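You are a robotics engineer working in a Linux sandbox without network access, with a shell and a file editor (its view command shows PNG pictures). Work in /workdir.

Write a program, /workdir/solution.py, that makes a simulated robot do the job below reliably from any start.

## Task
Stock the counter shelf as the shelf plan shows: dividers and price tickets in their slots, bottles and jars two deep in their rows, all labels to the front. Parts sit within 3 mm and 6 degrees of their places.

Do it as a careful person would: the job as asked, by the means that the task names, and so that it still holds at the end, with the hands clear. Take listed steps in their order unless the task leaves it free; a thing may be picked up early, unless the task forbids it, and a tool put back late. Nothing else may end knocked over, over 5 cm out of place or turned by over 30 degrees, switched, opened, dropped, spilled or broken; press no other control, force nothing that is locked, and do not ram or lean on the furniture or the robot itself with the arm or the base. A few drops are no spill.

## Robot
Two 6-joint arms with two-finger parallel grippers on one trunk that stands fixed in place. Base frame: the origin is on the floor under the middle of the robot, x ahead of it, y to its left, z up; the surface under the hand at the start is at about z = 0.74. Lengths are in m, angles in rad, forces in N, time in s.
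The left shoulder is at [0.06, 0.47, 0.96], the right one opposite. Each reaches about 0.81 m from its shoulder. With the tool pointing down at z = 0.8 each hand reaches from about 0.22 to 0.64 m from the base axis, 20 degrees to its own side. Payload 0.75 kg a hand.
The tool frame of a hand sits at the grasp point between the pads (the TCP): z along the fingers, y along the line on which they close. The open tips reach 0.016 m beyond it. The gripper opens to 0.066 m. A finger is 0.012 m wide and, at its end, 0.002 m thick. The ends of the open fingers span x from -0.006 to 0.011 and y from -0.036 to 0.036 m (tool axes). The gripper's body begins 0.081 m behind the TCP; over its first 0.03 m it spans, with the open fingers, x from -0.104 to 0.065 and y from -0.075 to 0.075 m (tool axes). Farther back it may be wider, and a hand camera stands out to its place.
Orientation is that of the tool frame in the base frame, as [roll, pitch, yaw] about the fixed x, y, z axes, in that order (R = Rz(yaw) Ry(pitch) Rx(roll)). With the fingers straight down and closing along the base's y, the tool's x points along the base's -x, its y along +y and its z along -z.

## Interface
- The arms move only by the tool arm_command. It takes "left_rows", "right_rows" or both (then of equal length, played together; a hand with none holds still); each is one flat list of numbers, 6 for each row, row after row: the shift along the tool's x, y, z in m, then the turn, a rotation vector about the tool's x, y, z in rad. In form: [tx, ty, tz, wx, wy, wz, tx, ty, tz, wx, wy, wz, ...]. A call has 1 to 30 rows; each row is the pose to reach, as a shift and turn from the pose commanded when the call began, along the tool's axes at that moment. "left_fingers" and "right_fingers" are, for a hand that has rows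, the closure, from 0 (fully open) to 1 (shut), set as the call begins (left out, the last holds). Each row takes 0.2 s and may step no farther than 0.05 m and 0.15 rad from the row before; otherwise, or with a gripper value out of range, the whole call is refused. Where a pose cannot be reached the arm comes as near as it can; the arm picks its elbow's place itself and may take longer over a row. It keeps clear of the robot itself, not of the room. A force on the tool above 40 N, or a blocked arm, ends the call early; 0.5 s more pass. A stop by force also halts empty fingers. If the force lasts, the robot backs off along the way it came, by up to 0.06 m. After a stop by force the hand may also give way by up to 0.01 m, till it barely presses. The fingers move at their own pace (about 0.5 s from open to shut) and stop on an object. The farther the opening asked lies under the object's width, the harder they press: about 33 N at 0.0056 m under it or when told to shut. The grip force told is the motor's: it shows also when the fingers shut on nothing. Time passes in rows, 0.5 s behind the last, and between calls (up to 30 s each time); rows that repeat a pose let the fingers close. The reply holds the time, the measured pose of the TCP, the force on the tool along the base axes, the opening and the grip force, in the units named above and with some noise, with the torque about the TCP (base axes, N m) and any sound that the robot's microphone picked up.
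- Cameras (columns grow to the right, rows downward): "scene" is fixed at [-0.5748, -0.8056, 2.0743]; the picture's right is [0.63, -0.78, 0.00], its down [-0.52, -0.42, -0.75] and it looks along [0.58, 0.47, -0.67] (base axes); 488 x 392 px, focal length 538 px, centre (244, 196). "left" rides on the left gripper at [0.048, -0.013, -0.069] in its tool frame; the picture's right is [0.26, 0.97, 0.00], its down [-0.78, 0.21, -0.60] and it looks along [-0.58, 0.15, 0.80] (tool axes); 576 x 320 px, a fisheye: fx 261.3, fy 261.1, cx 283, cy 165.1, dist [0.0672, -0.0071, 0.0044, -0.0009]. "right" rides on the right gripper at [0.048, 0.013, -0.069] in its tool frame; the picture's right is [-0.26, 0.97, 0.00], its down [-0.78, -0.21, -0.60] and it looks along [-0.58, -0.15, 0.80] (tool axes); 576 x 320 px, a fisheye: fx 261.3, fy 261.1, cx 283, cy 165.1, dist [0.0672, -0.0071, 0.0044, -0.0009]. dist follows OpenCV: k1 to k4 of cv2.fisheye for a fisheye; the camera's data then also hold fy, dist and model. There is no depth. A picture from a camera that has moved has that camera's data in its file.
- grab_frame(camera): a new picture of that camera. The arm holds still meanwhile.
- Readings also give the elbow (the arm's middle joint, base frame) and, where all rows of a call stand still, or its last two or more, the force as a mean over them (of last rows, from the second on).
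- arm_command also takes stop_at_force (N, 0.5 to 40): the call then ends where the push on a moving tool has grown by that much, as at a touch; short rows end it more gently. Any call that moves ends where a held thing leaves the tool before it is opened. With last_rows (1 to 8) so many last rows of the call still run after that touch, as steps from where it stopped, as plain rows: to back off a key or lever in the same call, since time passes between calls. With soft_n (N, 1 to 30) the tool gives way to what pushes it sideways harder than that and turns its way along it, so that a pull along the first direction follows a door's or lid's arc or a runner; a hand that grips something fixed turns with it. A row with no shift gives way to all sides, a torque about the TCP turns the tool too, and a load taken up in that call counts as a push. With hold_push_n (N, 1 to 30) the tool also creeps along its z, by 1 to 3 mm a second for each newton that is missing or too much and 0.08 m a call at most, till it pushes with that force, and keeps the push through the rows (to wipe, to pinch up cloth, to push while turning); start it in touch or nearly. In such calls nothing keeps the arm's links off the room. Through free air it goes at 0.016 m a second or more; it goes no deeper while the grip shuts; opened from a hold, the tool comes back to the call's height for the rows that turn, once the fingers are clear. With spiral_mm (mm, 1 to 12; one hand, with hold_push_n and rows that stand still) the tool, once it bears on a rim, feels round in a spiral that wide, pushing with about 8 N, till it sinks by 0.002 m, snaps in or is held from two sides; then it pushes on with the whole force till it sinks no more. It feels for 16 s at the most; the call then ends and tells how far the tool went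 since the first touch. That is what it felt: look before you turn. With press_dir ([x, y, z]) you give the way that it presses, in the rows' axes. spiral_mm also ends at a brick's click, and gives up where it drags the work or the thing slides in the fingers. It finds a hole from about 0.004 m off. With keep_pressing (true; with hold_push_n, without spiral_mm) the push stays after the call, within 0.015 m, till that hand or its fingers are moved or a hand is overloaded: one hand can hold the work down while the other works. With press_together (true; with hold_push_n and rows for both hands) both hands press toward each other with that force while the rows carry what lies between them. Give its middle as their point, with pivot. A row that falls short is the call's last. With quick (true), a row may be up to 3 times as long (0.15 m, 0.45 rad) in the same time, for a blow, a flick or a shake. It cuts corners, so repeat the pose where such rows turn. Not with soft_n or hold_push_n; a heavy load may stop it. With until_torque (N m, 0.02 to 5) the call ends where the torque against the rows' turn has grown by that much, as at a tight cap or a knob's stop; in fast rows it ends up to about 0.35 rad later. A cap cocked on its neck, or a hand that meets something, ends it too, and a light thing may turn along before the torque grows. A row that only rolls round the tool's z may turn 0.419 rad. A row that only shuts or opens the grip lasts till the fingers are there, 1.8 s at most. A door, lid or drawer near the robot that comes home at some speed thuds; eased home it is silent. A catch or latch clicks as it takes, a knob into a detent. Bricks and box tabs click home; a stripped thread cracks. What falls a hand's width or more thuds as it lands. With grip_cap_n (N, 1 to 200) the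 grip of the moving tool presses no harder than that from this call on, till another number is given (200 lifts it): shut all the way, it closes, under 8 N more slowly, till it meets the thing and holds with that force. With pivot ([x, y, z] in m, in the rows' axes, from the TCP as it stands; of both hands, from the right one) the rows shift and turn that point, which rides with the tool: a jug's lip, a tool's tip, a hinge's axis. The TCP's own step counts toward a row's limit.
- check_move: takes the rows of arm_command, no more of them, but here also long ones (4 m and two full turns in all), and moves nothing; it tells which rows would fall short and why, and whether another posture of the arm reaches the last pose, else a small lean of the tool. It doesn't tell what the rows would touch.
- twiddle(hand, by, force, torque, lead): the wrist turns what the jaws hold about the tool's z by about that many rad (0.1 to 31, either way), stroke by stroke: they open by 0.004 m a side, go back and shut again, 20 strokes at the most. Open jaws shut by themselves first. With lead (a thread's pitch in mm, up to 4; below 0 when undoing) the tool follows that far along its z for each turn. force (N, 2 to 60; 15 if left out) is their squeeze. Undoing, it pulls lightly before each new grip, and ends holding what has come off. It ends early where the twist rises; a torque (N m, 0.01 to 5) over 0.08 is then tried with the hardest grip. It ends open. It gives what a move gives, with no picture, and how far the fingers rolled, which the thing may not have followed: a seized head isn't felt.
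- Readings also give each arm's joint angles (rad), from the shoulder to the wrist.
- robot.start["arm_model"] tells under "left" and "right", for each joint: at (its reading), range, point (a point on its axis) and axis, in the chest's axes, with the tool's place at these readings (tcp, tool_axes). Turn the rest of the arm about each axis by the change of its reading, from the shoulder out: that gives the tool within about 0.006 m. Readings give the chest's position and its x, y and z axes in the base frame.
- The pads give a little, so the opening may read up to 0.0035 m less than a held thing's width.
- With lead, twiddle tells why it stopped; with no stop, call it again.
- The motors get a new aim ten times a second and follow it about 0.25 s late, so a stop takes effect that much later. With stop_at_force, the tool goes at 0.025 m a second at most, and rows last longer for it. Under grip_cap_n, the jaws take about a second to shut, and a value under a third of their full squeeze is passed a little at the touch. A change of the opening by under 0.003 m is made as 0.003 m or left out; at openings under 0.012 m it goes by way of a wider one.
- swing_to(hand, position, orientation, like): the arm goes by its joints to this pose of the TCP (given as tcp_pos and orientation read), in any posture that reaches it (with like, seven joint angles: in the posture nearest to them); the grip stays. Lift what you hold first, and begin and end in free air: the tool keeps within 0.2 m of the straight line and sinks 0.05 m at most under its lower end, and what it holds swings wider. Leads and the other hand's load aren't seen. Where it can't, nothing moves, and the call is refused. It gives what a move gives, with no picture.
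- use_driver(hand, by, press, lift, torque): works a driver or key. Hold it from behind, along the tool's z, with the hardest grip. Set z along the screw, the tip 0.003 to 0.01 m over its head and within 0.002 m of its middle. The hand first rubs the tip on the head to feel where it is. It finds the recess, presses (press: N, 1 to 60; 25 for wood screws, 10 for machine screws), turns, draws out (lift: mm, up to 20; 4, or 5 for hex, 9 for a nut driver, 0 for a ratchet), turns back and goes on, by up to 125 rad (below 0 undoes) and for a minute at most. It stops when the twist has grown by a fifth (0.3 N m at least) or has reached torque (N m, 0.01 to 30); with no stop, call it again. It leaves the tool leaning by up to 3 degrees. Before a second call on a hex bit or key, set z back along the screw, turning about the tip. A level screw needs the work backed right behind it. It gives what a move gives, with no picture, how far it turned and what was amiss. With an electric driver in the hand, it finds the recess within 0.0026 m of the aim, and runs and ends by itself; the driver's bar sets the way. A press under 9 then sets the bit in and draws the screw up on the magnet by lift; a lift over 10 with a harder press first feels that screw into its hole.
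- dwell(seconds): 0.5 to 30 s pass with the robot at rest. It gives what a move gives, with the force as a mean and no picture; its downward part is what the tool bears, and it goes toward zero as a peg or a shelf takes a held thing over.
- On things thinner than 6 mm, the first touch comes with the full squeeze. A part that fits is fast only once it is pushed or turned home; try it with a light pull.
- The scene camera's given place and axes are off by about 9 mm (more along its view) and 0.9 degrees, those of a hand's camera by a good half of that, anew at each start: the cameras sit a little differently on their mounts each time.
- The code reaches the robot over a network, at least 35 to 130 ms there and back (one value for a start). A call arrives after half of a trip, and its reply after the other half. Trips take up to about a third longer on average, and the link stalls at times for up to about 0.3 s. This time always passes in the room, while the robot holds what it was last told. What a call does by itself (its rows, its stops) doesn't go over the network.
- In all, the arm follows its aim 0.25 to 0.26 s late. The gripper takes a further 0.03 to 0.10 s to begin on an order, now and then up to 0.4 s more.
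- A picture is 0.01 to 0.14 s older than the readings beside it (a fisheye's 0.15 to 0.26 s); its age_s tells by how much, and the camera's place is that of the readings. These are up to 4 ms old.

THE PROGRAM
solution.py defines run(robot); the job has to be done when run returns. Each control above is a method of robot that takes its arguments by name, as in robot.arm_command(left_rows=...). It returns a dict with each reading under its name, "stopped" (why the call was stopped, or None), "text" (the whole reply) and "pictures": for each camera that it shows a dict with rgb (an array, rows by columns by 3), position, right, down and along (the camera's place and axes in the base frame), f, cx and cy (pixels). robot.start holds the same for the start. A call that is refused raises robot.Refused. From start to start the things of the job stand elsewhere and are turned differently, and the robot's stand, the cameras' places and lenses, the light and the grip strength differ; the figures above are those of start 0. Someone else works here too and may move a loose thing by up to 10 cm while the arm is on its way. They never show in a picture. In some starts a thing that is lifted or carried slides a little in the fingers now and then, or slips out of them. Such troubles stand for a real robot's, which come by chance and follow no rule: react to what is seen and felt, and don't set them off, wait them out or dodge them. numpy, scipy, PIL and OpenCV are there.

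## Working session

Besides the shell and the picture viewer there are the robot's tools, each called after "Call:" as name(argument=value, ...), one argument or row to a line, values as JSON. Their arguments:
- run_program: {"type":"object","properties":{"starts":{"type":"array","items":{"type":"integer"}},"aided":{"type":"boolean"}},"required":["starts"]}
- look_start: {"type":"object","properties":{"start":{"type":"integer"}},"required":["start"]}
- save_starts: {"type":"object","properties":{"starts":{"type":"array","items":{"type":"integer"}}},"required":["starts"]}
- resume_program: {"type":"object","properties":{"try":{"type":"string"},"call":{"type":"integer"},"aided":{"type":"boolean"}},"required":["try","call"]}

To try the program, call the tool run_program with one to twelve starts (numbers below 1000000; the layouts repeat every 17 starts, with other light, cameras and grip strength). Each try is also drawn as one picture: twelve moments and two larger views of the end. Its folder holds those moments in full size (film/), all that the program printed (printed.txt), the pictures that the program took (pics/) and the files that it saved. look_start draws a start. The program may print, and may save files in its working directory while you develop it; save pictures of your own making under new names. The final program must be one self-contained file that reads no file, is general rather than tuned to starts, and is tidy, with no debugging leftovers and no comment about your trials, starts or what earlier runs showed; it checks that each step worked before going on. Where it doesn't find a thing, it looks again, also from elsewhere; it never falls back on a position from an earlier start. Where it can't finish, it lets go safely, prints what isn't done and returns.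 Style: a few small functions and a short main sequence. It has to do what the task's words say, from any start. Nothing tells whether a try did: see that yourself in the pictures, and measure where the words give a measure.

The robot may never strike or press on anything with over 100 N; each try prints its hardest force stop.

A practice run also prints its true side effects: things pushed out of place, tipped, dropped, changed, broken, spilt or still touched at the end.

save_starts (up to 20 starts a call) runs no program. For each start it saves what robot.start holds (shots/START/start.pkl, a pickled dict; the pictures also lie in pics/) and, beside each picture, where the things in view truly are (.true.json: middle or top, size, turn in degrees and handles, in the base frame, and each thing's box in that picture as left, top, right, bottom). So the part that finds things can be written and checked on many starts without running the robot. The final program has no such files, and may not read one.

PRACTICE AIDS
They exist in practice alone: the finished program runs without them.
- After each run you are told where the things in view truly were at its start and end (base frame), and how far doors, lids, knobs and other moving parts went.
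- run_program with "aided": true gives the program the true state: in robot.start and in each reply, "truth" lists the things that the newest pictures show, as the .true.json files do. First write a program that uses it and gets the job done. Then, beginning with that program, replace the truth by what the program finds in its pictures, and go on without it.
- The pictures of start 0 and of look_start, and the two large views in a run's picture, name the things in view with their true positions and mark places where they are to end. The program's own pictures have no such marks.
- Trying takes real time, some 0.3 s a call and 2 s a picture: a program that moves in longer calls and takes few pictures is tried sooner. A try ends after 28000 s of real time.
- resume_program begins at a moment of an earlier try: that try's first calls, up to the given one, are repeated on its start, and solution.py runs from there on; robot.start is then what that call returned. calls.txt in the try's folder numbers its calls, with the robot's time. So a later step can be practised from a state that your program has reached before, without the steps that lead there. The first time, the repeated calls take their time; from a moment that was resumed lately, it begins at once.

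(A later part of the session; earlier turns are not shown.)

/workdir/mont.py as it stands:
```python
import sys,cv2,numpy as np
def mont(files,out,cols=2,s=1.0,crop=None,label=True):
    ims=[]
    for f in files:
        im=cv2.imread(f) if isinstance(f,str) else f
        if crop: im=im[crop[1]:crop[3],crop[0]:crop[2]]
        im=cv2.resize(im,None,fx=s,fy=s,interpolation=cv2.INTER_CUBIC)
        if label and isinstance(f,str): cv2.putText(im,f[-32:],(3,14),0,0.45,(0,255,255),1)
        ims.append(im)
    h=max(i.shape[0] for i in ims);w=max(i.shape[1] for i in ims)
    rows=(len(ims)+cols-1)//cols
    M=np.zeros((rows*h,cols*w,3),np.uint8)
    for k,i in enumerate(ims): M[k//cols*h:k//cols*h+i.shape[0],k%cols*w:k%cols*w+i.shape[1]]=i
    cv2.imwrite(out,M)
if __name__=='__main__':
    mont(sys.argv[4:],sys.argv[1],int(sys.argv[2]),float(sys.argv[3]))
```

```bash
cd /workdir && cat src/j_main.py dev/rec.py dev/common.py dev/full.py
```

```text
# ---------------------------------------------------------------- the job

KINDS, TRIES = (Divider, Ticket, Bottle, Jar), 5


def next_place(scene, thing):
    for place in thing.places():
        if scene.vacant(place, thing):
            return place
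    raise Trouble(f'no place is free for the {thing}')


def look_closely(scene, thing):
    """Fit a standing container and read its label, from as many sides as it takes."""
    arm = scene.nearest(thing.T[:3, 3])
    scene.park(arm.other)
    for toward in (-1, 0, .6), (-.7, -.7, .6), (-.7, .7, .6):
        arm.face(thing.marks(), toward, .1 + thing.HEIGHT / 2, scene.obstacles(arm))
        views = [arm.look()]
        refine(scene, thing, views)
        if read_label(scene, thing, views):
            return


def move_plate(scene, thing):
    place = next_place(scene, thing)
    arm, grasp, passes = plan_plate(scene, thing, place)
    if not arm.load:
        pick(scene, arm, thing, grasp)
    for left in reversed(range(passes)):
        hand_over(scene, scene.holder(thing), place, left)
    insert(scene, scene.holder(thing), place)
    thing.stocked = thing.off(place) < 1


def move_container(scene, thing):
    if not scene.holder(thing):
        if not on_shelf(thing.T):
            look_closely(scene, thing)
        arm, grasp, thing.target = plan_container(scene, thing, next_place(scene, thing))
        pick(scene, arm, thing, grasp)
    set_down(scene, scene.holder(thing), thing.target)
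    thing.stocked = thing.off(next_place(scene, thing)) < .7


def get_clear(arm):
    """Bring a hand that may be in touch with something into free air. A hand that has lost its load opens."""
    if arm.load and not arm.holds(arm.load):
        arm.load = None
    if arm.load:
        arm.rise(.03)
    elif arm.opening < OPEN - .003 or arm.stopped:
        arm.grip(min(arm.opening + .016, OPEN))
        arm.line(arm.drawn_in(backed_off(arm.tool(arm.target)), .604), .008)
    if arm.stopped:
        arm.swing(arm.q)


def recover(scene, thing):
    """After a step that did not work: keep the thing in the hand, or else look for it and its like again."""
    for arm in sorted(scene.arms, key=lambda arm: arm.load is not None):
        get_clear(arm)
    if not scene.holder(thing):
        scene.forget(thing)


def stock(scene, kind):
    """Bring the things of one kind to their places, trying again whatever does not work."""
    searches = 0
    for _ in range(kind.COUNT * TRIES):
        waiting = [thing for thing in scene.things if isinstance(thing, kind) and not thing.stocked]
        thing = min(waiting, key=lambda thing: thing.T[0, 3] - on_shelf(thing.T) - 2 * bool(scene.holder(thing)), default=None)
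        try:
            if scene.missing(kind) and searches < 2:
                searches += 1
                scene.survey(kind)
                if scene.missing(kind):
                    scene.survey(kind, shelved=True)
                searches *= bool(scene.missing(kind))
            elif thing:
                (move_plate if isinstance(thing, Plate) else move_container)(scene, thing)
            else:
                return
        except Trouble as trouble:
            report(trouble)
            thing.failures += 1
            recover(scene, thing)


def report(trouble):
    print(trouble)


def run(robot):
    scene = Scene(robot)
    scene.prepare()
    for kind in KINDS:
        scene.survey(kind)
    for kind in KINDS:
        stock(scene, kind)
    for arm in scene.arms:
        scene.park(arm)
import pickle, traceback, time
np.set_printoptions(precision=4, suppress=True, linewidth=200)
LOG = []
NOTES = []


class Recorder:
    def __init__(self, robot):
        self.robot, self.start, self.Refused = robot, robot.start, robot.Refused
        self.keep('start', {}, robot.start)

    def keep(self, name, args, reply):
        r = dict(reply)
        r['pictures'] = {k: {a: b for a, b in p.items() if a != 'rgb'} for k, p in (reply.get('pictures') or {}).items()}
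        LOG.append((name, args, r))

    def __getattr__(self, name):
        def call(**args):
            try:
                reply = getattr(self.robot, name)(**args)
            except self.robot.Refused as e:
                LOG.append((name, args, {'refused': str(e)}))
                raise
            self.keep(name, dict(args), reply)
            if reply.get('stopped'):
                print('STOP', len(LOG) - 1, reply['stopped'][:90])
            return reply
        return call


def note(tag, **what):
    NOTES.append(dict(what, tag=tag, call=len(LOG) - 1))


def arm_state(a, first=True):
    if first:
        return dict(arm_state(a, False), partner=arm_state(a.other, False))
    return {k: np.copy(v) if isinstance(v, np.ndarray) else v for k, v in vars(a).items() if k in ('name', 'base', 'offset', 'mount', 'q', 'opening', 'command', 'heading', 'bias', 'target', 'hold')}


def recorded(main):
    def run(robot):
        try:
            main(Recorder(robot))
        except Exception:
            t = traceback.format_exc(); note("crash", text=t); print(t.strip().split("\n")[-1][:150])
        finally:
            pickle.dump((LOG, NOTES), open('log.pkl', 'wb'))
    return run



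rad = np.radians
SCENE = []


def mm(x):
    return ' '.join('%.1f' % (v * 1e3) for v in np.ravel(x))


def tw(x):
    return mm(x[:3]) + '/' + ' '.join('%.1f' % v for v in np.degrees(x[3:]))


def things_state():
    return [(type(t).__name__, t.name, t.T.copy()) for s in SCENE for t in s.things]


def hook(owner, name):
    def wrap_it(new):
        old = getattr(owner, name) if not isinstance(owner, dict) else owner[name]
        f = lambda *a, **k: new(old, *a, **k)
        owner.__setitem__(name, f) if isinstance(owner, dict) else setattr(owner, name, f)
    return wrap_it


@hook(Scene, '__init__')
def _(old, self, robot):
    old(self, robot); SCENE[:] = [self]


@hook(Arm, 'look')
def _(old, self):
    import sys
    v = old(self); v.call = len(LOG) - 1
    names, f = [], sys._getframe()
    while f:
        if f.f_code.co_name not in ('_', '<lambda>', 'look_again', '<listcomp>'): names.append(f.f_code.co_name)
        f = f.f_back
    note('look', why=names[0], arm=arm_state(self), things=things_state())
    return v


@hook(Scene, 'prepare')
def _(old, self):
    old(self)
    for a in self.arms: note('cal', arm=arm_state(a))


@hook(Scene, 'sort_out')
def _(old, self, kind, views, count, middle, z):
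    t = time.process_time(); out = old(self, kind, views, count, middle, z)
    note('sort', kind=kind.__name__, views=[v.call for v in views], count=count, things=things_state(), found=[(t.name, t.T.copy()) for t in out], cpu=time.process_time() - t)
    return out


def say(*a):
    note('say', text=' '.join(map(str, a)))


@hook(globals(), 'refine')
def _(old, scene, thing, views, frame=None):
    import sys
    h = scene.holder(thing); T0 = thing.T.copy(); why = sys._getframe(2).f_code.co_name
    rec = dict(why=why, kind=type(thing).__name__, name=thing.name, index=scene.things.index(thing), before=T0, views=[v.call for v in views], frame=frame,
               holder=h and arm_state(h), things=things_state())
    try:
        old(scene, thing, views, frame)
    finally:
        note('refine', after=thing.T.copy(), share=SHARE[0], **rec)


SHARE = [0]


@hook(Thing, 'track')
def _(old, *a, **k):
    out = old(*a, **k); SHARE[0] = out[1]; return out


@hook(Container, 'read_label')
def _(old, self, views, solids=()):
    out = old(self, views, solids); note('label', kind=type(self).__name__, name=self.name, angle=out[0], score=out[1], T=self.T.copy(), views=[v.call for v in views]); return out


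@hook(Arm, 'settle')
def _(old, self, target, point, within, tries=5):
    n = len(LOG); ok = old(self, target, point, within, tries)
    note('settle', ok=ok, calls=len(LOG) - n, miss=self.miss(target, point), arm=arm_state(self), load=self.load and type(self.load).__name__); return ok


@hook(Arm, 'follow')
def _(old, self, path, *a, **k):
    old(self, path, *a, **k); note('follow', name=self.name, q=self.q, target=self.target, command=self.command, heading=self.heading, bias=self.bias, load=self.load and type(self.load).__name__)


for _name in 'move_plate', 'move_container':
    @hook(globals(), _name)
    def _(old, scene, thing):
        note('move', kind=type(thing).__name__, name=thing.name, T=thing.T.copy())
        try:
            old(scene, thing)
        finally:
            place = min(thing.places(), key=thing.off)
            note('moved', kind=type(thing).__name__, name=thing.name, T=thing.T.copy(), stocked=thing.stocked, off=min(between(np.array(thing.ways(place)), thing.T), key=np.linalg.norm))


def report(trouble):
    note('say', text='TROUBLE %s @%s' % (trouble, '>'.join(f.name for f in traceback.extract_tb(trouble.__traceback__) if f.name not in ('_', '<lambda>', 'stock'))))
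    print(len(LOG) - 1, str(trouble)[4:70])


@hook(globals(), 'slide_in')
def _(old, arm, slot):
    n = len(LOG); ok = old(arm, slot); say('slide', arm.name[0], ok, len(LOG) - n); return ok


@hook(globals(), 'bear_down')
def _(old, arm, *a):
    if isinstance(arm.load, Container): look_again(SCENE[0], arm.load, arm)
    old(arm, *a)


@hook(globals(), 'pick')
def _(old, scene, arm, thing, grasp):
    T = thing.T @ grasp
    say('pick', arm.name[0], 'tilt %.0f heading %.0f' % (np.degrees(np.arccos(-T[2, 2])), np.degrees(np.arctan2(T[1, 2], T[0, 2]))), 'cam', 'under' if T[2, 0] < 0 else 'over')
    old(scene, arm, thing, grasp)
_run = run


@recorded
def run(robot):
    try:
        _run(robot)
    finally:
        print(' '.join(n['kind'][0] + '-+'[int(n['stocked'])] for n in NOTES if n['tag'] == 'moved'))
        robot.grab_frame(camera='scene')
```

```bash
cd /workdir && ls; ls tries 2>/dev/null | tail -12; cat off.py; cat tl.py; cat tmp/u7.py; cat tmp/fake2.py
```

```text
build.py
cam.py
dev
ex1.py
ex2.py
ex3.py
kin.py
lib.py
mlib.py
mont.py
off.py
ov.py
pics
plot.py
runs
shots
solution.py
src
start0
tl.py
tmp
vis.py
"""offline helpers"""
from lib import *
import pickle,glob,json,os
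from mont import mont
np.set_printoptions(precision=4,suppress=True,linewidth=200)
class NOBODY:
    solids=staticmethod(lambda:[])
class Run:
    def __init__(s,d):
        s.dir=d if d.startswith('/') else '/workdir/runs/'+d;s.log,s.notes=pickle.load(open(s.dir+'/log.pkl','rb'));s.start=s.log[0][2]
        files=sorted([f for f in glob.glob(s.dir+'/pics/*.png') if not os.path.basename(f).startswith('000')],key=lambda f:int(os.path.basename(f).split('_')[0]))
        calls=[i for i,l in enumerate(s.log) if l[0]=='grab_frame'];s.files=dict(zip(calls[::-1],files[::-1]))
    def picture(s,n,name):
        p=dict(s.log[n][2]['pictures'][name]);p['rgb']=cv2.imread(s.files[n])[...,::-1].copy();return p
    def arm(s,state):
        a=Arm(s,state['name']);vars(a).update({k:v for k,v in state.items() if k!='partner'});a.other=s.arm(state['partner']) if 'partner' in state else NOBODY;return a
    def view(s,note,key='arm'):
        a=s.arm(note[key]);n=note['call']
        while a.name not in s.log[n][2].get('pictures',{}): n-=1
        v=View(s.picture(n,a.name),a);v.call=n;return v
    def tagged(s,tag,name=None): return [n for n in s.notes if n['tag']==tag and (name is None or n['arm']['name']==name)]
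def bgr(v,s=1,gamma=1):
    im=(255*(v.rgb[...,::-1].clip(0,255)/255)**gamma).astype(np.uint8)
    return cv2.resize(im,None,fx=s,fy=s,interpolation=cv2.INTER_CUBIC) if s!=1 else np.ascontiguousarray(im)
def dots(im,uv,s=1,c=(0,255,0),r=1):
    for u in np.reshape(uv,(-1,2)): cv2.circle(im,tuple(np.int32((u+.5)*s).tolist()),r,c,-1)
    return im
def truth(start):
    T={}
    for f in glob.glob(f'/workdir/shots/{start%17}/pics/*.true.json'):
        for t in json.load(open(f))['things']: T[(t['name'],tuple(t['centre']))]=t
    return list(T.values())
def true_base(r):
    l,rr=[r.arm(r.tagged('cal',h)[-1]['arm']).shoulder for h in('left','right')]
    d=l-rr;yaw=np.arctan2(d[1],d[0])-np.pi/2;m=(l+rr)/2
    return upright(m[0],m[1],0,yaw)@pose((-.06,0,0))
def things(r,start,word):
    B=true_base(r);return [(t,B@upright(*t['centre'],np.radians(t['yaw']))) for t in truth(start) if word in t['name']]
def zoom(v,P,f=900,w=500,h=400,gamma=.7):
    "upright pinhole picture toward P; returns image and a projector"
    e=v.T[:3,3];z=unit(np.array(P)-e);x=np.cross(z,Z) if abs(z[2])<.97 else np.cross(z,X)*-1;x=unit(x);R=np.c_[x,np.cross(z,x),z]
    g=np.stack(np.meshgrid((np.arange(w)-w/2)/f,(np.arange(h)-h/2)/f),-1);g=np.concatenate([g,np.ones((h,w,1))],-1)@R.T
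    uv=v.project(e+g).astype(np.float32);im=cv2.remap(bgr(v,1,gamma),uv,None,cv2.INTER_CUBIC)
    def pr(Q):
        Q=(np.asarray(Q)-e)@R;return Q[...,:2]/Q[...,2:]*f+(w/2,h/2)
    return im,pr
SURVEYS={int(d.split('start')[1]):d for d in sorted(glob.glob('/workdir/runs/00[78]_start*'))}
def sheet(r,notes,out='/workdir/tmp/a.png',cols=4,s=1,crop=None,draw=None):
    ims=[]
    for n in notes:
        v=r.view(n);im=bgr(v,s,.75)
        if draw: draw(im,v,n)
        if crop: im=np.ascontiguousarray(im[crop[1]*s:crop[3]*s,crop[0]*s:crop[2]*s])
        cv2.putText(im,'%d %s'%(n['call'],n['tag']),(3,14),0,.5,(0,255,255),1);ims.append(im)
    mont(ims,out,cols)
def shelf_at(r):
    p=inv(true_base(r))[:2,3]*1e3;return np.array([np.round((p[0]-30)/50)*50+30,np.round((p[1]-25)/50)*50+25])/1e3
def mm(x): return ' '.join('%.1f'%(v*1e3) for v in np.ravel(x))
def tw(x): return mm(x[:3])+'/'+' '.join('%.1f'%v for v in np.degrees(x[3:]))
KINDS={k.__name__:k for k in(Divider,Ticket,Bottle,Jar)}
def truth_at(r,call,kind,T):
    "true pose (top middle, upright assumed) of the thing nearest to T at this call"
    if not hasattr(r,'shelf'): r.shelf=shelf_at(r)
    L=r.log[call][2].get('truth')
    if not L: return None
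    k=KINDS[kind];c=apply(T,(0,0,-k.HEIGHT/2));best=None
    for t in L:
        if kind.lower() in t['name']:
            p=np.array(t['centre'])-(*r.shelf,0)
            if best is None or np.linalg.norm(p-c)<np.linalg.norm(best[0]-c): best=p,t
    return best and (c-best[0],np.degrees(wrap(yaw_of(T)-np.radians(best[1]['yaw']))) if k is not Divider else np.degrees(wrap(2*(yaw_of(T)-np.radians(best[1]['yaw'])))/2),best[1])
def looks(r): return {n['call']:n for n in r.tagged('look')}
def mk(state): return [KINDS[k](T,n) for k,n,T in state]
def overlay(r,n,size=(450,340),which='after',gamma=.7):
    "zoomed pictures of a refine note, with the fitted edges"
    th=mk(n['things']);t=th.pop(n['index']);t.T=n[which];S=UNDERFOOT+[s for o in th for s in o.solids()];out=[];L=looks(r)
    for c in n['views']:
        v=r.view(L[c]);P=apply(t.T,(0,0,-t.HEIGHT/2));d=np.linalg.norm(P-v.T[:3,3])
        im,pr=zoom(v,P,min(size)*d/(max(t.HEIGHT,getattr(t,'LENGTH',0)*.8)+.04),*size,gamma)
        e=t.visible_edges(v,t.T,S)
        if len(e):
            uv,nr,st=find_edges(v,e,inv(t.T)@v.T,2);ok=(st>2.5)&(abs(((uv-v.project(apply(t.T,e[:,:3])))*nr).sum(1))<1.2)
            dots(im,pr(apply(t.T,e[ok,:3]))-.5,1,(0,255,0),1);dots(im,pr(apply(t.T,e[~ok,:3]))-.5,1,(0,0,255),1)
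        cv2.putText(im,'%d %s %s %.2f'%(c,L[c]['arm']['name'][0],n['why'],n['share']),(3,14),0,.5,(0,255,255),1);out.append(im)
    return out
def scene_at(r,call):
    "offline scene as of the last look at or before this call, with the arms as at this call"
    n=[n for n in r.tagged('look') if n['call']<=call][-1];sc=Scene(r);sc.things=mk(n['things'])
    for a in sc.arms:
        st=n['arm'] if n['arm']['name']==a.name else n['arm']['partner'];vars(a).update({k:v for k,v in st.items() if k!='partner'})
        a.open_view=r.view([x for x in r.tagged('look',a.name) if x['why']=='calibrate'][-1])
    for m in r.notes:
        if n['call']<=m['call']<=call and m['tag']=='refine':
            sc.things[m['index']].T=m['after']
    for m in r.tagged('follow'):
        if m['call']<=call:
            a=sc.arms[m['name']=='right'];a.q,a.target,a.command=m['q'],m['target'],m['command']
    return sc
"tl.py run [first last]: timeline"
import sys
from off import *
r=Run(sys.argv[1]);a,b=([int(x) for x in sys.argv[2:4]]+[99999] if sys.argv[2:] else [0,99999])[:2]
for n in r.notes:
    c=n['call'];t=n['tag']
    if not a<=c<=b: continue
    if t=='move': print('==',c,n['kind'],n['name'],mm(n['T'][:3,3]))
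    elif t=='moved': print(' =>',c,n['stocked'],tw(n['off']))
    elif t=='refine':
        tr=truth_at(r,c,n['kind'],n['after'])
        print('  ',c,n['why'][:8],'%.2f'%n['share'],'d',tw(between(n['before'],n['after'])),'| err %s %.1f'%(mm(tr[0]),tr[1]) if tr else '')
    elif t=='label': print('  ',c,'label',n['name'],'%.0f %.2f'%(np.degrees(n['angle']),n['score']))
    elif t=='settle': print('  ',c,'settle',n['arm']['name'][0],n['ok'],n['calls'],mm(n['miss']))
    elif t=='sort': print('  ',c,'sort',n['kind'],len(n['views']),[x and x[:3] for x,_ in n['found']])
    elif t=='say': print('  ',c,'*',n['text'])
    elif t=='crash': print(n['text'][-int(os.environ.get('TB',300)):])
"one line per container move"
import sys;sys.path.insert(0,'/workdir')
from off import *
f1=lambda v:' '.join('%.1f'%x for x in v)
for d in sorted(sum([glob.glob('/workdir/runs/'+g) for g in sys.argv[1:]],[])):
    r=Run(d);print(d[-11:]);line=None
    for n in r.notes:
        t=n['tag']
        if t=='move': line=[str(n['call']),n['kind'][0]] if n['kind'] in('Bottle','Jar') else None
        if line is None: continue
        if t=='say': line.append(n['text'].replace('pick ','').replace('tilt ','').replace('heading ','').replace('cam ','')[:40])
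        if t=='refine' and n['why']=='inspect': x=between(n['before'],n['after']);line.append('ins %.2f %.0f/%.0f'%(n['share'],np.linalg.norm(x[:3])*1e3,np.degrees(np.linalg.norm(x[3:]))))
        if t=='settle' and n['load']: line.append('set%d %s'%(n['calls'],mm(n['miss'][:2])))
        if t=='refine' and n['why']=='set_down': line.append('%.2f'%n['share'])
        if t=='moved':
            tr=truth_at(r,n['call'],n['kind'],n['T']);o=n['off']
            line.append('=> %s %.0f | err %s %.0f'%(mm([o[1],-o[0]]),np.degrees(o[5]),mm(tr[0][:2]),tr[1]));print('  ',' '.join(line));line=None
"whole flow on the kinematic fake, with perception stubbed"
from fake import *
def refine(scene,thing,views,frame=None): pass
lib.refine=refine;lib.read_label=lambda *a:True
def send2(self,commands,opening=None):
    send(self,commands,opening)
    if opening==0: self.opening=CUR[0].GRIPPED
    if self.load and isinstance(self.load,Container) and self.load.T[2,3]-self.load.HEIGHT<FLOOR-1e-4 and on_shelf(self.load.T):
        self.q=self.q-np.eye(6)[1]*(FLOOR-self.load.T[2,3]+self.load.HEIGHT)/np.hypot(*(self.T[:2,3]-self.shoulder[:2]));self.load.T=self.T@self.hold
Arm.send=send2;CUR=[0];otake=lib.take
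def take(scene,arm,thing,grasp): CUR[0]=thing;print(arm.name[0],end='');otake(scene,arm,thing,grasp)
lib.take=take
orel=lib.release
oslide=lib.slide_in
def slide_in(arm,slot):
    oslide(arm,slot);arm.line(slot@inv(arm.hold));return True
lib.slide_in=slide_in
def report(t): raise t
lib.report=report
Scene.missing=lambda s,k:0
Scene.anchored=lambda s,v:v
for L in ([int(a) for a in sys.argv[1:]] or SH):
    sc,th=make(L);sc.things=th;t=time.time();print('L',L,end=': ')
    try:
        for kind in Divider,Ticket,Bottle,Jar: stock(sc,kind);print(end=' ')
    except Trouble as e:
        import traceback;print(e,[f.name for f in traceback.extract_tb(e.__traceback__)][2:],CUR[0],CUR[0].T[:3,3])
    print(sum(x.stocked for x in th),len(th),'rows',sc.arms[0].robot.n,'%.0fs'%(time.time()-t),flush=True)
```

```bash
cd /workdir && ls runs | tail -12; ls runs/018*37/; python3 tmp/u7.py '018*'
```

```text
015_start8
016_start0
017_start0
017_start13
017_start3
017_start8
018_start34
018_start37
018_start38
018_start42
018_start44
018_start47
calls.txt
film
film.png
log.pkl
pics
printed.txt
solution.py
018_start34
   318 B => 45.2 112.0 90 | err 0.2 -0.1 114
018_start37
   334 B l 40 1 under ins 0.54 9/3 set4 0.4 0.6 0.85 => 1.7 5.2 0 | err -0.3 0.1 -2
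   368 B l 40 0 under ins 0.68 1/1 set6 -0.1 1.1 0.88 => -2.9 -1.6 -0 | err 0.1 -0.6 -1
   398 B l 40 -0 under ins 0.74 3/1 set6 1.3 1.6 0.75 => -1.5 -3.2 -0 | err -0.6 -0.2 -1
   428 B l 40 -0 under => -0.8 -0.9 -1 | err 0.7 -0.2 -3
   456 B l 40 5 under ins 0.65 6/0 set3 0.4 0.4 0.84 => -0.4 0.3 -77 | err -0.4 -0.7 -2
   488 B l 40 -82 under ins 0.70 3/1 set6 0.5 -1.0 0.85 => -0.2 0.1 -1 | err 0.8 0.0 -2
   520 B l 40 7 under ins 0.73 5/1 set5 0.6 -0.0 0.75 => -3.5 -2.6 -2 | err -0.6 0.4 -2
   552 B l 40 -2 under ins 0.76 3/1 set3 -0.5 0.5 0.80 => -0.7 0.6 0 | err -0.8 -0.4 -2
   580 B l 40 -2 under ins 0.71 5/1 set3 -0.7 -0.0 0.88 => -0.2 -2.9 -1 | err -0.2 0.1 -2
   614 B l 40 -1 under ins 0.77 3/0 set5 0.8 0.4 0.86 => -0.5 2.3 0 | err 0.5 0.3 -1
   645 B l 40 0 under ins 0.75 4/1 set6 0.7 1.7 0.88 => -2.7 -0.8 -0 | err 0.3 0.2 -1
   675 B l 40 -0 under ins 0.71 3/1 set5 0.3 0.4 0.86 => 0.7 1.1 1 | err -0.4 0.1 -1
   705 B l 40 -59 under ins 0.67 4/1 set2 0.1 -0.6 0.62 => 1.1 -0.2 -0 | err 1.1 -0.3 -1
   741 J r 50 47 under ins 0.75 1/1 set3 -0.5 -0.7 0.86 => -0.4 -0.1 1 | err -0.4 -0.1 -2
   775 J r 40 -34 under ins 0.73 0/1 set4 -0.7 -0.0 0.83 => 1.5 0.2 1 | err 0.4 -0.8 -1
   806 J r 40 -19 under ins 0.64 0/1 set4 -0.1 0.2 0.88 => 1.0 0.8 -0 | err 0.0 0.8 -1
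   840 J r 30 52 under ins 0.59 2/1 set6 0.8 -1.8 0.53 => 3.6 0.7 0 | err -0.4 -1.3 -10
   871 J r 40 15 under ins 0.45 16/0 set4 -0.1 -0.0 0.35 => -3.2 0.3 -0 | err 0.8 1.3 -2
   921 J r 40 110 over ins 0.73 4/1 set5 -0.1 0.1 0.54 => 1.2 -0.8 -73 | err 0.2 1.2 0
   952 J r 30 -23 under ins 0.41 0/0 => -2.7 1.2 -0 | err -0.8 -2.6 -0
   970 J ins 0.54 1/2 set5 0.5 -0.6 0.48 => 0.5 2.4 -0 | err -1.5 0.4 -3
   992 J r 40 15 over ins 0.66 3/1 set3 -0.4 -0.1 0.88 => -0.9 -1.4 -0 | err -0.9 0.6 -0
   1021 J r 40 -24 under ins 0.62 1/1 set4 -0.9 -0.1 0.84 => 0.6 0.2 1 | err -69.4 2.2 1
   1053 J r 40 -4 under ins 0.52 1/0 set4 -0.8 0.3 0.89 => -1.2 -1.0 1 | err -71.2 -1.0 -2
018_start38
   375 B l 70 -41 over ins 0.54 8/8 => 2.9 10.9 1 | err -72.3 18.1 32
   452 B l 70 -1 over ins 0.73 1/0 set3 0.4 -0.4 0.92 => -0.9 -2.0 -0 | err -1.8 -0.0 -1
   484 B r 50 30 under ins 0.78 3/1 set4 0.2 0.7 0.90 => -0.6 1.1 -1 | err 0.4 0.1 0
   517 B l 50 -16 over ins 0.83 2/1 set2 -0.6 0.4 0.82 => -0.8 -2.0 -2 | err -0.8 -1.1 -3
   547 B l 50 -42 under ins 0.57 1/1 set6 1.9 2.5 0.74 => 1.2 1.7 1 | err -0.8 -0.3 -1
   576 B l 50 -44 under ins 0.74 1/0 set4 -0.1 0.7 0.81 => 2.5 -0.1 -1 | err -0.6 -1.1 -2
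   604 B l 50 -51 over ins 0.71 2/1 set5 -0.5 -0.5 0.63 => -1.1 -3.1 -1 | err -0.2 -1.1 -0
   634 B l 50 -41 under ins 0.72 0/0 set6 -0.4 -1.2 0.68 => 0.1 3.7 1 | err -1.9 -0.3 -1
   664 B l 50 -44 under ins 0.66 0/1 set2 -0.5 0.8 0.63 => 0.7 -0.9 2 | err -1.3 0.0 1
   690 B l 60 -82 under ins 0.61 2/2 set3 -0.1 -0.6 0.72 => -3.2 -3.5 2 | err -1.1 0.6 0
   721 B r 40 17 under ins 0.68 2/1 set6 0.3 -0.4 0.70 => -1.6 -0.2 -6 | err 0.3 -0.2 -0
   753 B r 40 14 under ins 0.83 1/2 set6 -0.9 0.1 0.90 => 0.9 4.1 -2 | err -1.1 0.1 -0
   783 B r 40 18 under ins 0.85 2/1 set4 -0.2 0.3 0.62 => -0.2 4.6 1 | err -2.2 3.6 1
   811 B r 40 21 under ins 0.72 4/1 set3 0.2 -0.2 0.87 => 5.5 -3.1 -0 | err -0.5 -0.1 -0
   836 B r 40 20 under ins 0.78 2/1 set5 0.6 -0.7 0.94 => -1.9 -1.5 -2 | err 0.1 -0.4 -1
   865 B r 40 13 under ins 0.81 2/1 set6 0.8 -1.1 0.87 => -0.5 -0.8 0 | err -1.5 -0.8 -1
   895 J r 40 27 under ins 0.82 0/1 set4 -0.2 0.0 0.87 => 1.3 0.2 1 | err 0.3 0.2 1
   929 J r 40 -43 under ins 0.63 1/0 set6 0.5 -0.4 0.88 => 0.5 -1.1 0 | err 0.5 -0.1 1
   962 J r 40 32 under ins 0.64 1/1 set5 0.5 -0.5 0.66 => 2.9 0.8 -0 | err 0.9 0.8 -7
   995 J r 40 -0 under ins 0.76 1/1 set5 -0.1 0.3 0.85 => -0.5 -0.9 2 | err 0.5 0.1 1
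   1026 J r 40 52 under ins 0.63 0/0 set4 0.0 0.8 0.71 => -0.9 0.8 -1 | err 0.1 0.8 -1
   1058 J r 40 16 under ins 0.82 0/0 set6 -0.4 0.7 0.68 => 0.0 -0.8 1 | err -69.0 -0.8 1
   1093 J r 30 -19 under ins 0.65 1/1 set5 -0.8 0.5 0.76 => 2.2 3.5 5 | err -68.8 3.5 5
   1125 J r 30 55 under ins 0.60 2/0 set4 0.3 -0.4 0.86 => -0.5 -1.3 3 | err -71.5 -1.3 3
018_start42
   328 B l 50 -38 under ins 0.71 3/1 set2 0.9 0.1 0.85 => -0.7 1.5 -0 | err -0.6 -0.5 -1
   358 B l 40 -2 under ins 0.76 3/1 set2 -0.7 -0.5 0.67 => -2.0 0.1 1 | err -1.0 0.1 -1
   387 B l 40 -1 under ins 0.74 2/2 set2 0.8 -0.6 0.79 => -4.5 -5.3 0 | err -0.6 -0.4 -1
   415 B l 40 -75 under ins 0.74 4/0 set3 0.5 0.5 0.65 => 2.4 0.5 -1 | err 0.4 -1.5 -2
   442 B l 40 -71 under ins 0.82 1/0 set2 -0.2 0.8 0.79 => 1.9 1.6 2 | err -0.2 -0.4 1
   468 B l 40 -73 under ins 0.57 4/1 set6 -0.7 -0.7 0.59 => 4.4 0.2 1 | err 0.4 -1.8 0
   497 B l 40 -69 under ins 0.66 3/1 set1 -0.6 0.3 0.76 => -2.5 1.1 1 | err -0.5 0.1 -1
   525 B l 40 -74 under ins 0.71 3/1 set2 0.0 0.3 0.62 => 0.6 -1.3 -1 | err 0.6 -1.4 -1
   551 B l 40 -53 under ins 0.62 3/1 set6 0.1 1.6 0.53 => 1.1 0.5 132 | err -1.0 -0.5 131
   585 B l 50 32 under ins 0.76 2/1 set3 0.1 -0.5 0.76 => 0.9 -1.9 -120 | err -0.1 -0.9 -3
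   614 B l 40 -95 over ins 0.33 0/0 => 0.1 0.1 -0 | err -25.4 -11.7 1
   630 B ins 0.33 0/0 => -0.2 -1.2 -0 | err -24.8 -12.8 1
   636 B ins 0.43 0/0 => -1.2 -1.0 0 | err -24.9 -12.4 1
   642 B ins 0.44 0/0 => -1.2 -0.8 -0 | err -24.7 -11.3 1
   648 B ins 0.57 3/1 => -3.0 -3.9 -0 | err -26.0 -16.7 -1
   663 B ins 0.40 0/0 => -0.0 0.9 -0 | err -26.4 -15.7 -0
   669 B ins 0.24 0/0 => -1.0 -0.8 -0 | err -26.2 -16.5 -0
   676 B ins 0.46 2/3 set6 -1.2 -4.6 => -4.6 -5.9 -1 | err -39.6 -22.7 -3
   695 B ins 0.42 0/0 => -0.3 1.7 0 | err -38.0 -21.5 -2
   701 B ins 0.27 0/0 => -0.1 1.5 0 | err -37.5 -21.4 -2
   707 J r 40 37 under => -0.1 -1.2 -0 | err -1.6 -0.7 1
   724 J ins 0.84 1/0 set4 0.2 -0.5 0.86 => 1.8 1.0 1 | err 0.8 0.0 -0
   744 J r 40 26 over ins 0.87 2/1 set4 -0.6 0.0 0.86 => -2.5 -0.1 2 | err -0.5 -1.1 0
   773 J r 40 27 over ins 0.87 2/1 set5 0.3 -0.5 0.86 => -1.1 -0.5 2 | err -0.1 -0.5 -0
   802 J r 40 -38 under ins 0.58 0/0 set4 0.4 -0.6 0.58 => -0.7 0.9 0 | err 0.3 -0.1 -3
   833 J r 40 15 under ins 0.68 0/0 set3 -0.7 0.2 0.52 => 1.5 0.5 0 | err 1.5 -0.5 -2
   863 J r 40 -24 under ins 0.59 1/0 set4 -0.1 -0.4 0.53 => 1.8 -0.9 -0 | err 0.8 0.1 -2
   894 J r 30 52 under ins 0.87 1/1 set5 -0.3 -0.4 0.67 => 1.1 0.5 -0 | err 1.0 0.5 -1
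   927 J r 30 -89 under ins 0.51 8/3 set5 0.4 -0.4 0.79 => -0.2 0.3 1 | err -70.2 0.3 -0
   964 J r 30 -13 under ins 0.64 1/0 set4 0.6 -0.2 0.61 => 0.8 0.7 0 | err -68.2 0.6 -2
018_start44
   396 B l 50 -29 over ins 0.42 0/0 => -0.8 0.1 -0 | err -21.4 4.7 43
   415 B => 34.8 5.6 -0 | err -27.0 5.7 42
   419 B ins 0.49 5/7 set6 -3.5 -1.9 => -2.5 -6.9 -0 | err -6.3 -6.0 40
   439 B ins 0.63 16/10 => -4.1 0.6 -43 | err -0.1 -2.1 -3
   445 B => -12.8 7.8 -43 | err 0.5 -2.0 -3
   447 B => -24.6 16.2 -43 | err 0.1 -1.6 -3
   448 B => 32.0 25.4 -43 | err -0.2 -1.6 -3
   449 B => 17.8 37.2 -43 | err -0.6 -1.4 -3
   450 B => 0.1 -30.5 -43 | err -0.2 -1.7 -2
   451 B => -20.4 -16.3 -43 | err -0.1 -1.3 -3
   452 B => -43.3 -0.2 -43 | err -1.1 -2.2 -3
   453 B => -70.2 19.1 -43 | err -0.4 -2.5 -3
   454 B => -101.1 40.9 -43 | err -1.5 -2.2 -3
   455 B => -138.8 69.0 -43 | err -1.3 -2.0 -3
   456 B => -182.4 99.3 -43 | err -0.8 -1.8 -3
   457 B => -245.8 144.6 -43 | err -1.4 -1.9 -2
018_start47
   324 B l 50 -47 under ins 0.62 3/0 set3 0.8 0.3 0.83 => -0.9 0.6 -0 | err -0.9 0.5 -1
   354 B l 40 -2 under ins 0.78 2/1 set6 -0.5 -1.8 0.71 => -0.6 0.2 1 | err -0.6 0.2 -1
   386 B l 40 -37 under ins 0.86 1/1 set4 0.5 -0.3 0.89 => 0.7 -1.1 0 | err -0.3 -0.1 -2
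   420 B l 40 -49 over ins 0.29 0/0 => -2.2 -0.9 -0 | err -46.3 -16.4 4
   441 B ins 0.42 0/0 => -2.2 -0.3 0 | err -45.5 -17.1 4
   448 B ins 0.35 0/0 => -1.9 -0.0 0 | err -44.0 -16.6 4
   455 B ins 0.45 4/6 set6 -3.4 -5.1 0.05 => 2.7 -11.8 -1 | err -63.3 17.2 -10
   525 J r 40 29 under ins 0.87 1/1 set3 -0.3 -0.2 0.85 => 1.4 -0.3 2 | err -0.6 -0.3 0
   555 J r 40 -41 under ins 0.78 0/1 set4 0.4 -0.5 0.84 => 1.7 -1.3 1 | err 0.7 0.7 0
   585 J r 40 11 under ins 0.63 1/1 set4 0.3 -0.1 0.85 => -1.2 0.4 -0 | err -0.3 -0.6 1
   613 J r 40 -26 over ins 0.78 2/1 set3 -0.3 -0.5 0.83 => -0.8 0.1 -0 | err 0.3 1.1 1
   641 J r 30 29 under ins 0.83 1/1 set5 -0.4 -0.4 0.81 => 1.6 -0.4 0 | err 0.6 -0.4 -2
   672 J r 40 24 under ins 0.80 2/0 set4 -0.3 -0.8 0.63 => 0.7 -0.3 -0 | err -70.3 -0.3 -2
   702 J r 30 -16 under ins 0.56 1/1 set3 0.4 -0.8 0.68 => 2.0 2.6 3 | err -70.0 2.6 1
   730 J r 30 53 under ins 0.58 1/0 set3 0.6 -0.6 0.76 => 0.9 1.2 3 | err -71.1 1.2 1
```

View /workdir/start0/pics/000_scene.png

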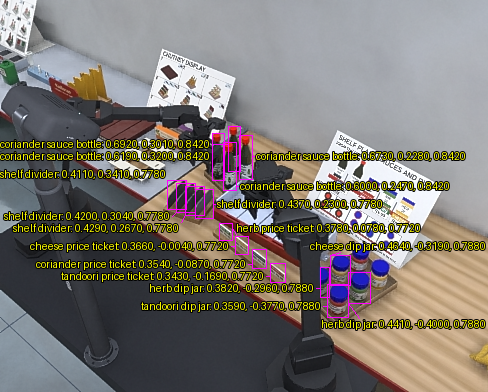

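View /workdir/runs/018_start37/film.png

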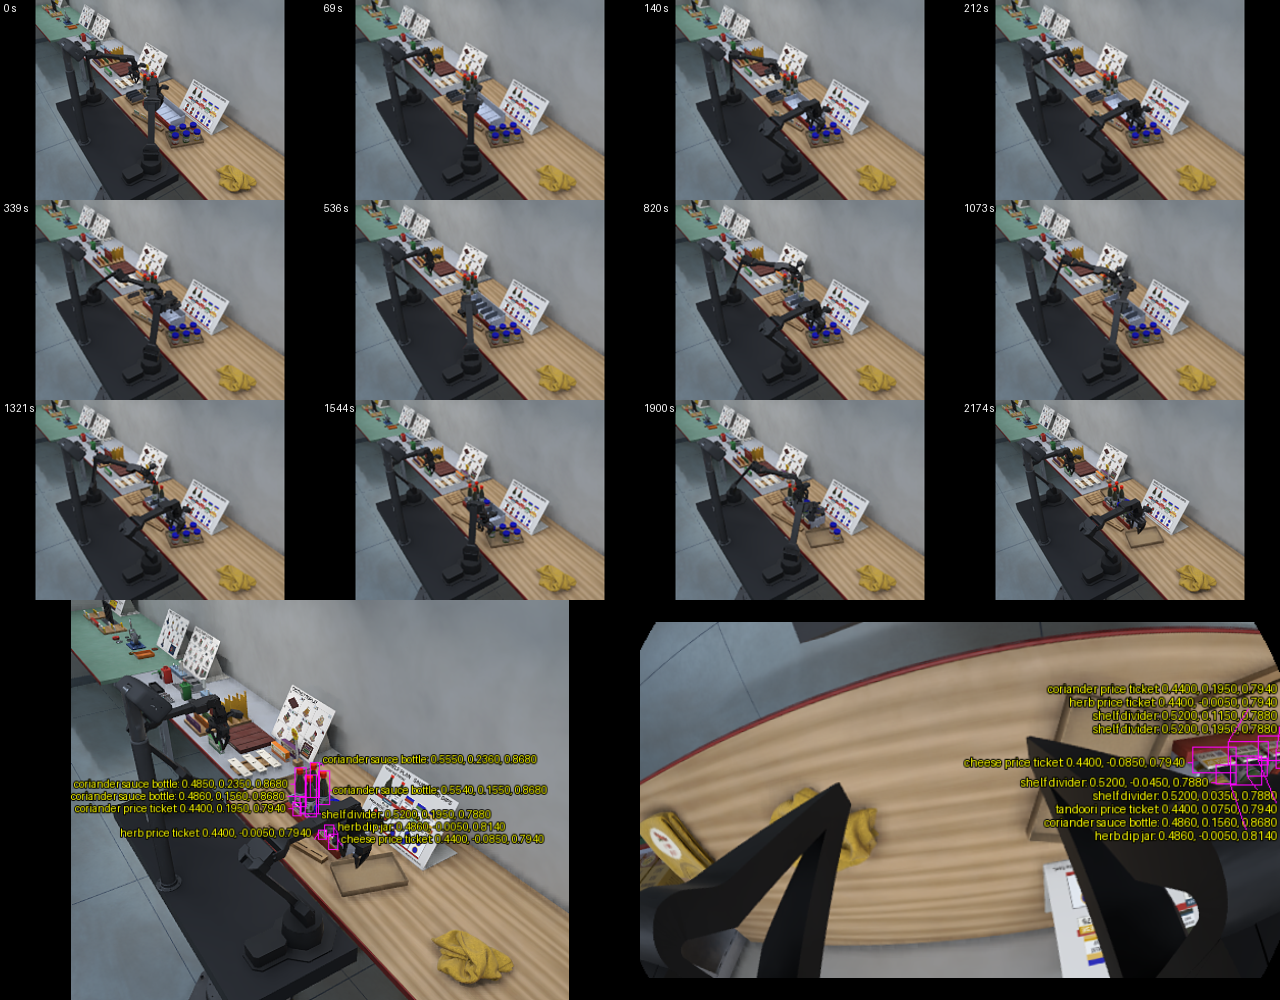

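```bash
cd /workdir && cat tmp/i3.py; cat tmp/u5.py; cat tmp/fake.py; cat tmp/u4.py; cat tmp/u8.py; tail -3 runs/018_start37/calls.txt; cat runs/018_start37/printed.txt
```

```text
"container trace: foot by readings vs truth"
import sys;sys.path.insert(0,'/workdir')
from off import *
r=Run(sys.argv[1]);a,b=map(int,sys.argv[2:4]);sh=shelf_at(r)
arms={};kind=None
for n in r.notes:
    c=n['call']
    if n['tag']=='look': 
        for st in n['arm'],n['arm']['partner']: arms[st['name']]=r.arm({k:v for k,v in st.items() if k!='partner'})
    if n['tag']=='refine' and n['holder']:
        h=arms[n['holder']['name']];h.hold=inv(h.tool(n['holder']['q']))@n['after']
    if n['tag']=='follow' and a<=c<=b and arms[n['name']].hold is not None:
        arm=arms[n['name']];kind=n['load'] or kind
        if not kind: continue
        k=KINDS[kind];T=arm.tool(n['q'])@arm.hold;G=arm.tool(n['target'])@arm.hold
        bot=lambda T:apply(T,(0,0,-k.HEIGHT));t=truth_at(r,c,kind,T)
        f=r.log[c][2].get(arm.name+'_force')
        if t: print(c,arm.name[0],'L' if n['load'] else ' ','goal',mm(bot(G)),'foot',mm(bot(T)-bot(G)),'top',mm(T[:3,3]-G[:3,3]),'| true mid',mm(np.array(t[2]['centre'])-(*sh,0)),'err',mm(t[0]),'tilt',t[2].get('tilt'),f,''.join('-+'[int(h>0)] for h in n['heading']),(1e3*(n['q']-n['target'])).round())
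"per call: opening, grip force, truth of nearest container"
import sys;sys.path.insert(0,'/workdir')
from off import *
r=Run(sys.argv[1]);a,b=map(int,sys.argv[2:4]);h=sys.argv[4] if sys.argv[4:] else 'left';sh=shelf_at(r)
arm=r.arm({k:v for k,v in r.tagged('cal',h)[-1]['arm'].items() if k!='partner'})
for i in range(a,min(b+1,len(r.log))):
    nm,args,rep=r.log[i]
    if 'refused' in rep: print(i,rep);continue
    if h+'_rows' not in args and args.get('hand')!=h: continue
    arm.read(rep);T=arm.T;pad=apply(T,PAD);L=rep.get('truth') or []
    t=min(L,key=lambda t:np.linalg.norm(np.array(t['centre'])-(*sh,0)-pad+Z*(.087 if 'bottle' in t['name'] else .03)),default=None)
    print(i,len(args.get(h+'_rows',[]))//6,'pad',mm(pad),'tilt %.0f'%np.degrees(np.arccos(-T[2,2])),'op %.1f f %.0f'%(rep[h+'_opening']*1e3,rep[h+'_finger_force']),'F',rep[h+'_force'][2],t and (t['name'][-6:],mm(np.array(t['centre'])-(*sh,0)-pad),t.get('tilt')),(rep.get('stopped') or '')[:60],rep.get('sound') or '')
"kinematic fake robot: no pictures"
import sys;sys.path.insert(0,'/workdir')
from off import *
import lib,time
SH={0:(433,-27),1:(425,27),2:(428,-123),3:(432,69),4:(478,-123),5:(433,80),7:(477,-76),9:(432,74),10:(531,19),11:(532,31),13:(431,-77),14:(432,-21),16:(438,-75)}
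SH.update({6:(426,21),8:(473,-29),12:(485,-21),15:(430,74)});SH=dict(sorted(SH.items()))
_r=Run('011_start2');OV={h:_r.view(_r.tagged('look',h)[-1]) for h in('left','right')}
class Fake:
    Refused=ValueError
    def __init__(s): s.start=pickle.load(open('/workdir/shots/0/start.pkl','rb'));s.n=0
def send(self,commands,opening=None):
    assert not np.isnan(commands).any()
    self.robot.n+=len(commands);self.command=commands[-1];self.q=self.target
    if opening is not None: self.opening=opening
    if self.load: self.load.T=self.T@self.hold
def swing(self,q): self.q=self.command=self.target=q;self.stopped=False
Arm.send=send;Arm.swing=swing;Arm.look=lambda s:s.T@s.mount
def make(layout):
    sc=Scene(Fake());B=upright(-SH[layout][0]/1e3,-SH[layout][1]/1e3,0)
    for a in sc.arms: a.base=B;a.open_view=OV[a.name];a.swing(a.joints(a.home))
    th=[]
    for t in truth(layout):
        k=[c for c in(Divider,Ticket,Bottle,Jar) if c.__name__.lower() in t['name']][0]
        T=B@upright(*t['centre'][:2],k.STORED,np.radians(t['yaw']))
        th.append(k(T,None if k is Divider else t['name'].split()[0]))
    J=[t for t in th if isinstance(t,Jar)];g=lambda n:sorted([t for t in J if t.name==n],key=lambda t:t.T[0,3])
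    if len(J)==4:
        step=g('cheese')[0].T[:3,3]-g('herb')[0].T[:3,3]
        th+=[Jar(shifted(g('cheese')[0].T,step)@upright(0,0,0,-.8),'tandoori'),Jar(shifted(g('herb')[1].T,step),'cheese')]
    return sc,th
if __name__=='__main__':
  for L in SH:
    sc,th=make(L);t=time.time()
    for kind in Ticket,Divider,Bottle,Jar:
        middle=np.mean([x.T[:3,3] for x in th if isinstance(x,kind)],0);print(kind.__name__[0],(middle*1e3).round().astype(int)[:2],end=' ')
        for toward in kind.SEEN_FROM:
            arm=sc.nearest(middle+.1*np.array(toward));sc.park(arm.other)
            try:
                T=arm.look_at(middle+lattice(np.linspace(-1,1,5),np.linspace(-1,1,7),[0])*kind.SPREAD,toward,.28,sc.obstacles(arm)+unsurveyed());d=T[:3,3]-middle
                print('%d/%d'%(np.linalg.norm(d)*100,np.degrees(np.arccos(unit(d)@unit(np.array(toward))))),end=' ')
            except Trouble as e: print('X',end=' ')
    print(L,sc.arms[0].robot.n,'%.1fs'%(time.time()-t))
_go=Arm.go
def go(self,goal,solids):
    try: _go(self,goal,solids)
    except Trouble:
        load=self.load.solids(self.hold) if self.load else ()
        print('\n   ',self.target.round(2),goal.round(2),(self.clearance(np.array([self.target,goal]),self.opening,solids,load)*1e3).round(1),end=' ');raise
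Arm.go=go
import sys;sys.path.insert(0,'/workdir')
from off import *
D={}
for d in sorted(glob.glob('/workdir/runs/'+sys.argv[1])):
    r=Run(d);A={h:r.arm({k:v for k,v in r.tagged('cal',h)[-1]['arm'].items() if k!='partner'}) for h in('left','right')}
    for n in r.tagged('follow'):
        a=A[n['name']];T=a.tool(n['q'])
        if n['bias'].any() or not n['load'] or T[2,3]-KINDS[n['load']].HEIGHT<.785: continue
        tau=-jacobian(lambda q:a.tool(q)[2:3,3],n['q'])[1][0];a.bias=np.zeros(6)
        D.setdefault(n['load'],[]).append((tau,n['q']-n['command']-Arm.lag(a,n['target'],n['heading']),n['heading']))
for k,v in D.items():
    tau,res,h=map(np.array,zip(*v));print(k,len(v))
    for j in range(6):
        M=np.c_[tau[:,j],h[:,j]];x=np.linalg.lstsq(M,res[:,j],rcond=1e-3)[0]
        print('  ',j,'tau %.2f+-%.2f'%(tau[:,j].mean(),tau[:,j].std()),'mean %.1f'%(res[:,j].mean()*1e3),'per m %.1f heading %.1f'%tuple(x*1e3),'sd %.1f'%((res[:,j]-M@x).std()*1e3))
"collect shelf sightings of all looks"
import sys;sys.path.insert(0,'/workdir')
from off import *
for run in sys.argv[1:]:
    r=Run(run);out=[];cal={h:r.tagged('cal',h)[-1]['arm'] for h in('left','right')};last=None
    for n in r.tagged('look'):
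        st=dict(n['arm']);st.update({k:cal[st['name']][k] for k in('base','offset','mount')});n=dict(n,arm=st)
        if last is not None and abs(last-st['q']).max()<.002: continue
        v=r.view(n);G=[s for t in mk(n['things']) for s in t.solids()]
        T,H,share=track_shelf(v,v.T,(10,8,6,4,3,2,2),G+v.screens,(.005,)*3+(.015,)*3)
        e=shelf_edges(T[:3,3]);cnt=(v.sees(v.project(e[:,:3],T))&~hidden(T[:3,3],e[:,:3],SHELF+G+v.screens)).sum()
        if share>.7 and cnt>90: out.append(dict(call=n['call'],why=n['why'],name=st['name'],q=st['q'],T0=v.T,T=T,H=H,share=share,cnt=cnt,heading=st['heading'],opening=st['opening']));last=st['q']
    pickle.dump((cal,out),open('/workdir/tmp/sight_%s.pkl'%run,'wb'))
1085 2168.9 s arm_command
1086 2173.5 s arm_command
1087 2173.6 s grab_frame
STOP 436 stopped in row 11 (left hand): the held thing left the tool; the commanded pose is now the
436 left arm has stopped: stopped in row 11 (left hand): the held thin
901 cheese jar is not seen where it should be
969 cheese jar is not seen where it should be
D+ D+ D+ D+ T+ T+ T+ T+ B- B- B- B- B- B+ B- B+ B- B- B- B+ B+ J+ J+ J+ J- J- J- J- J- J+ J+ J+
```

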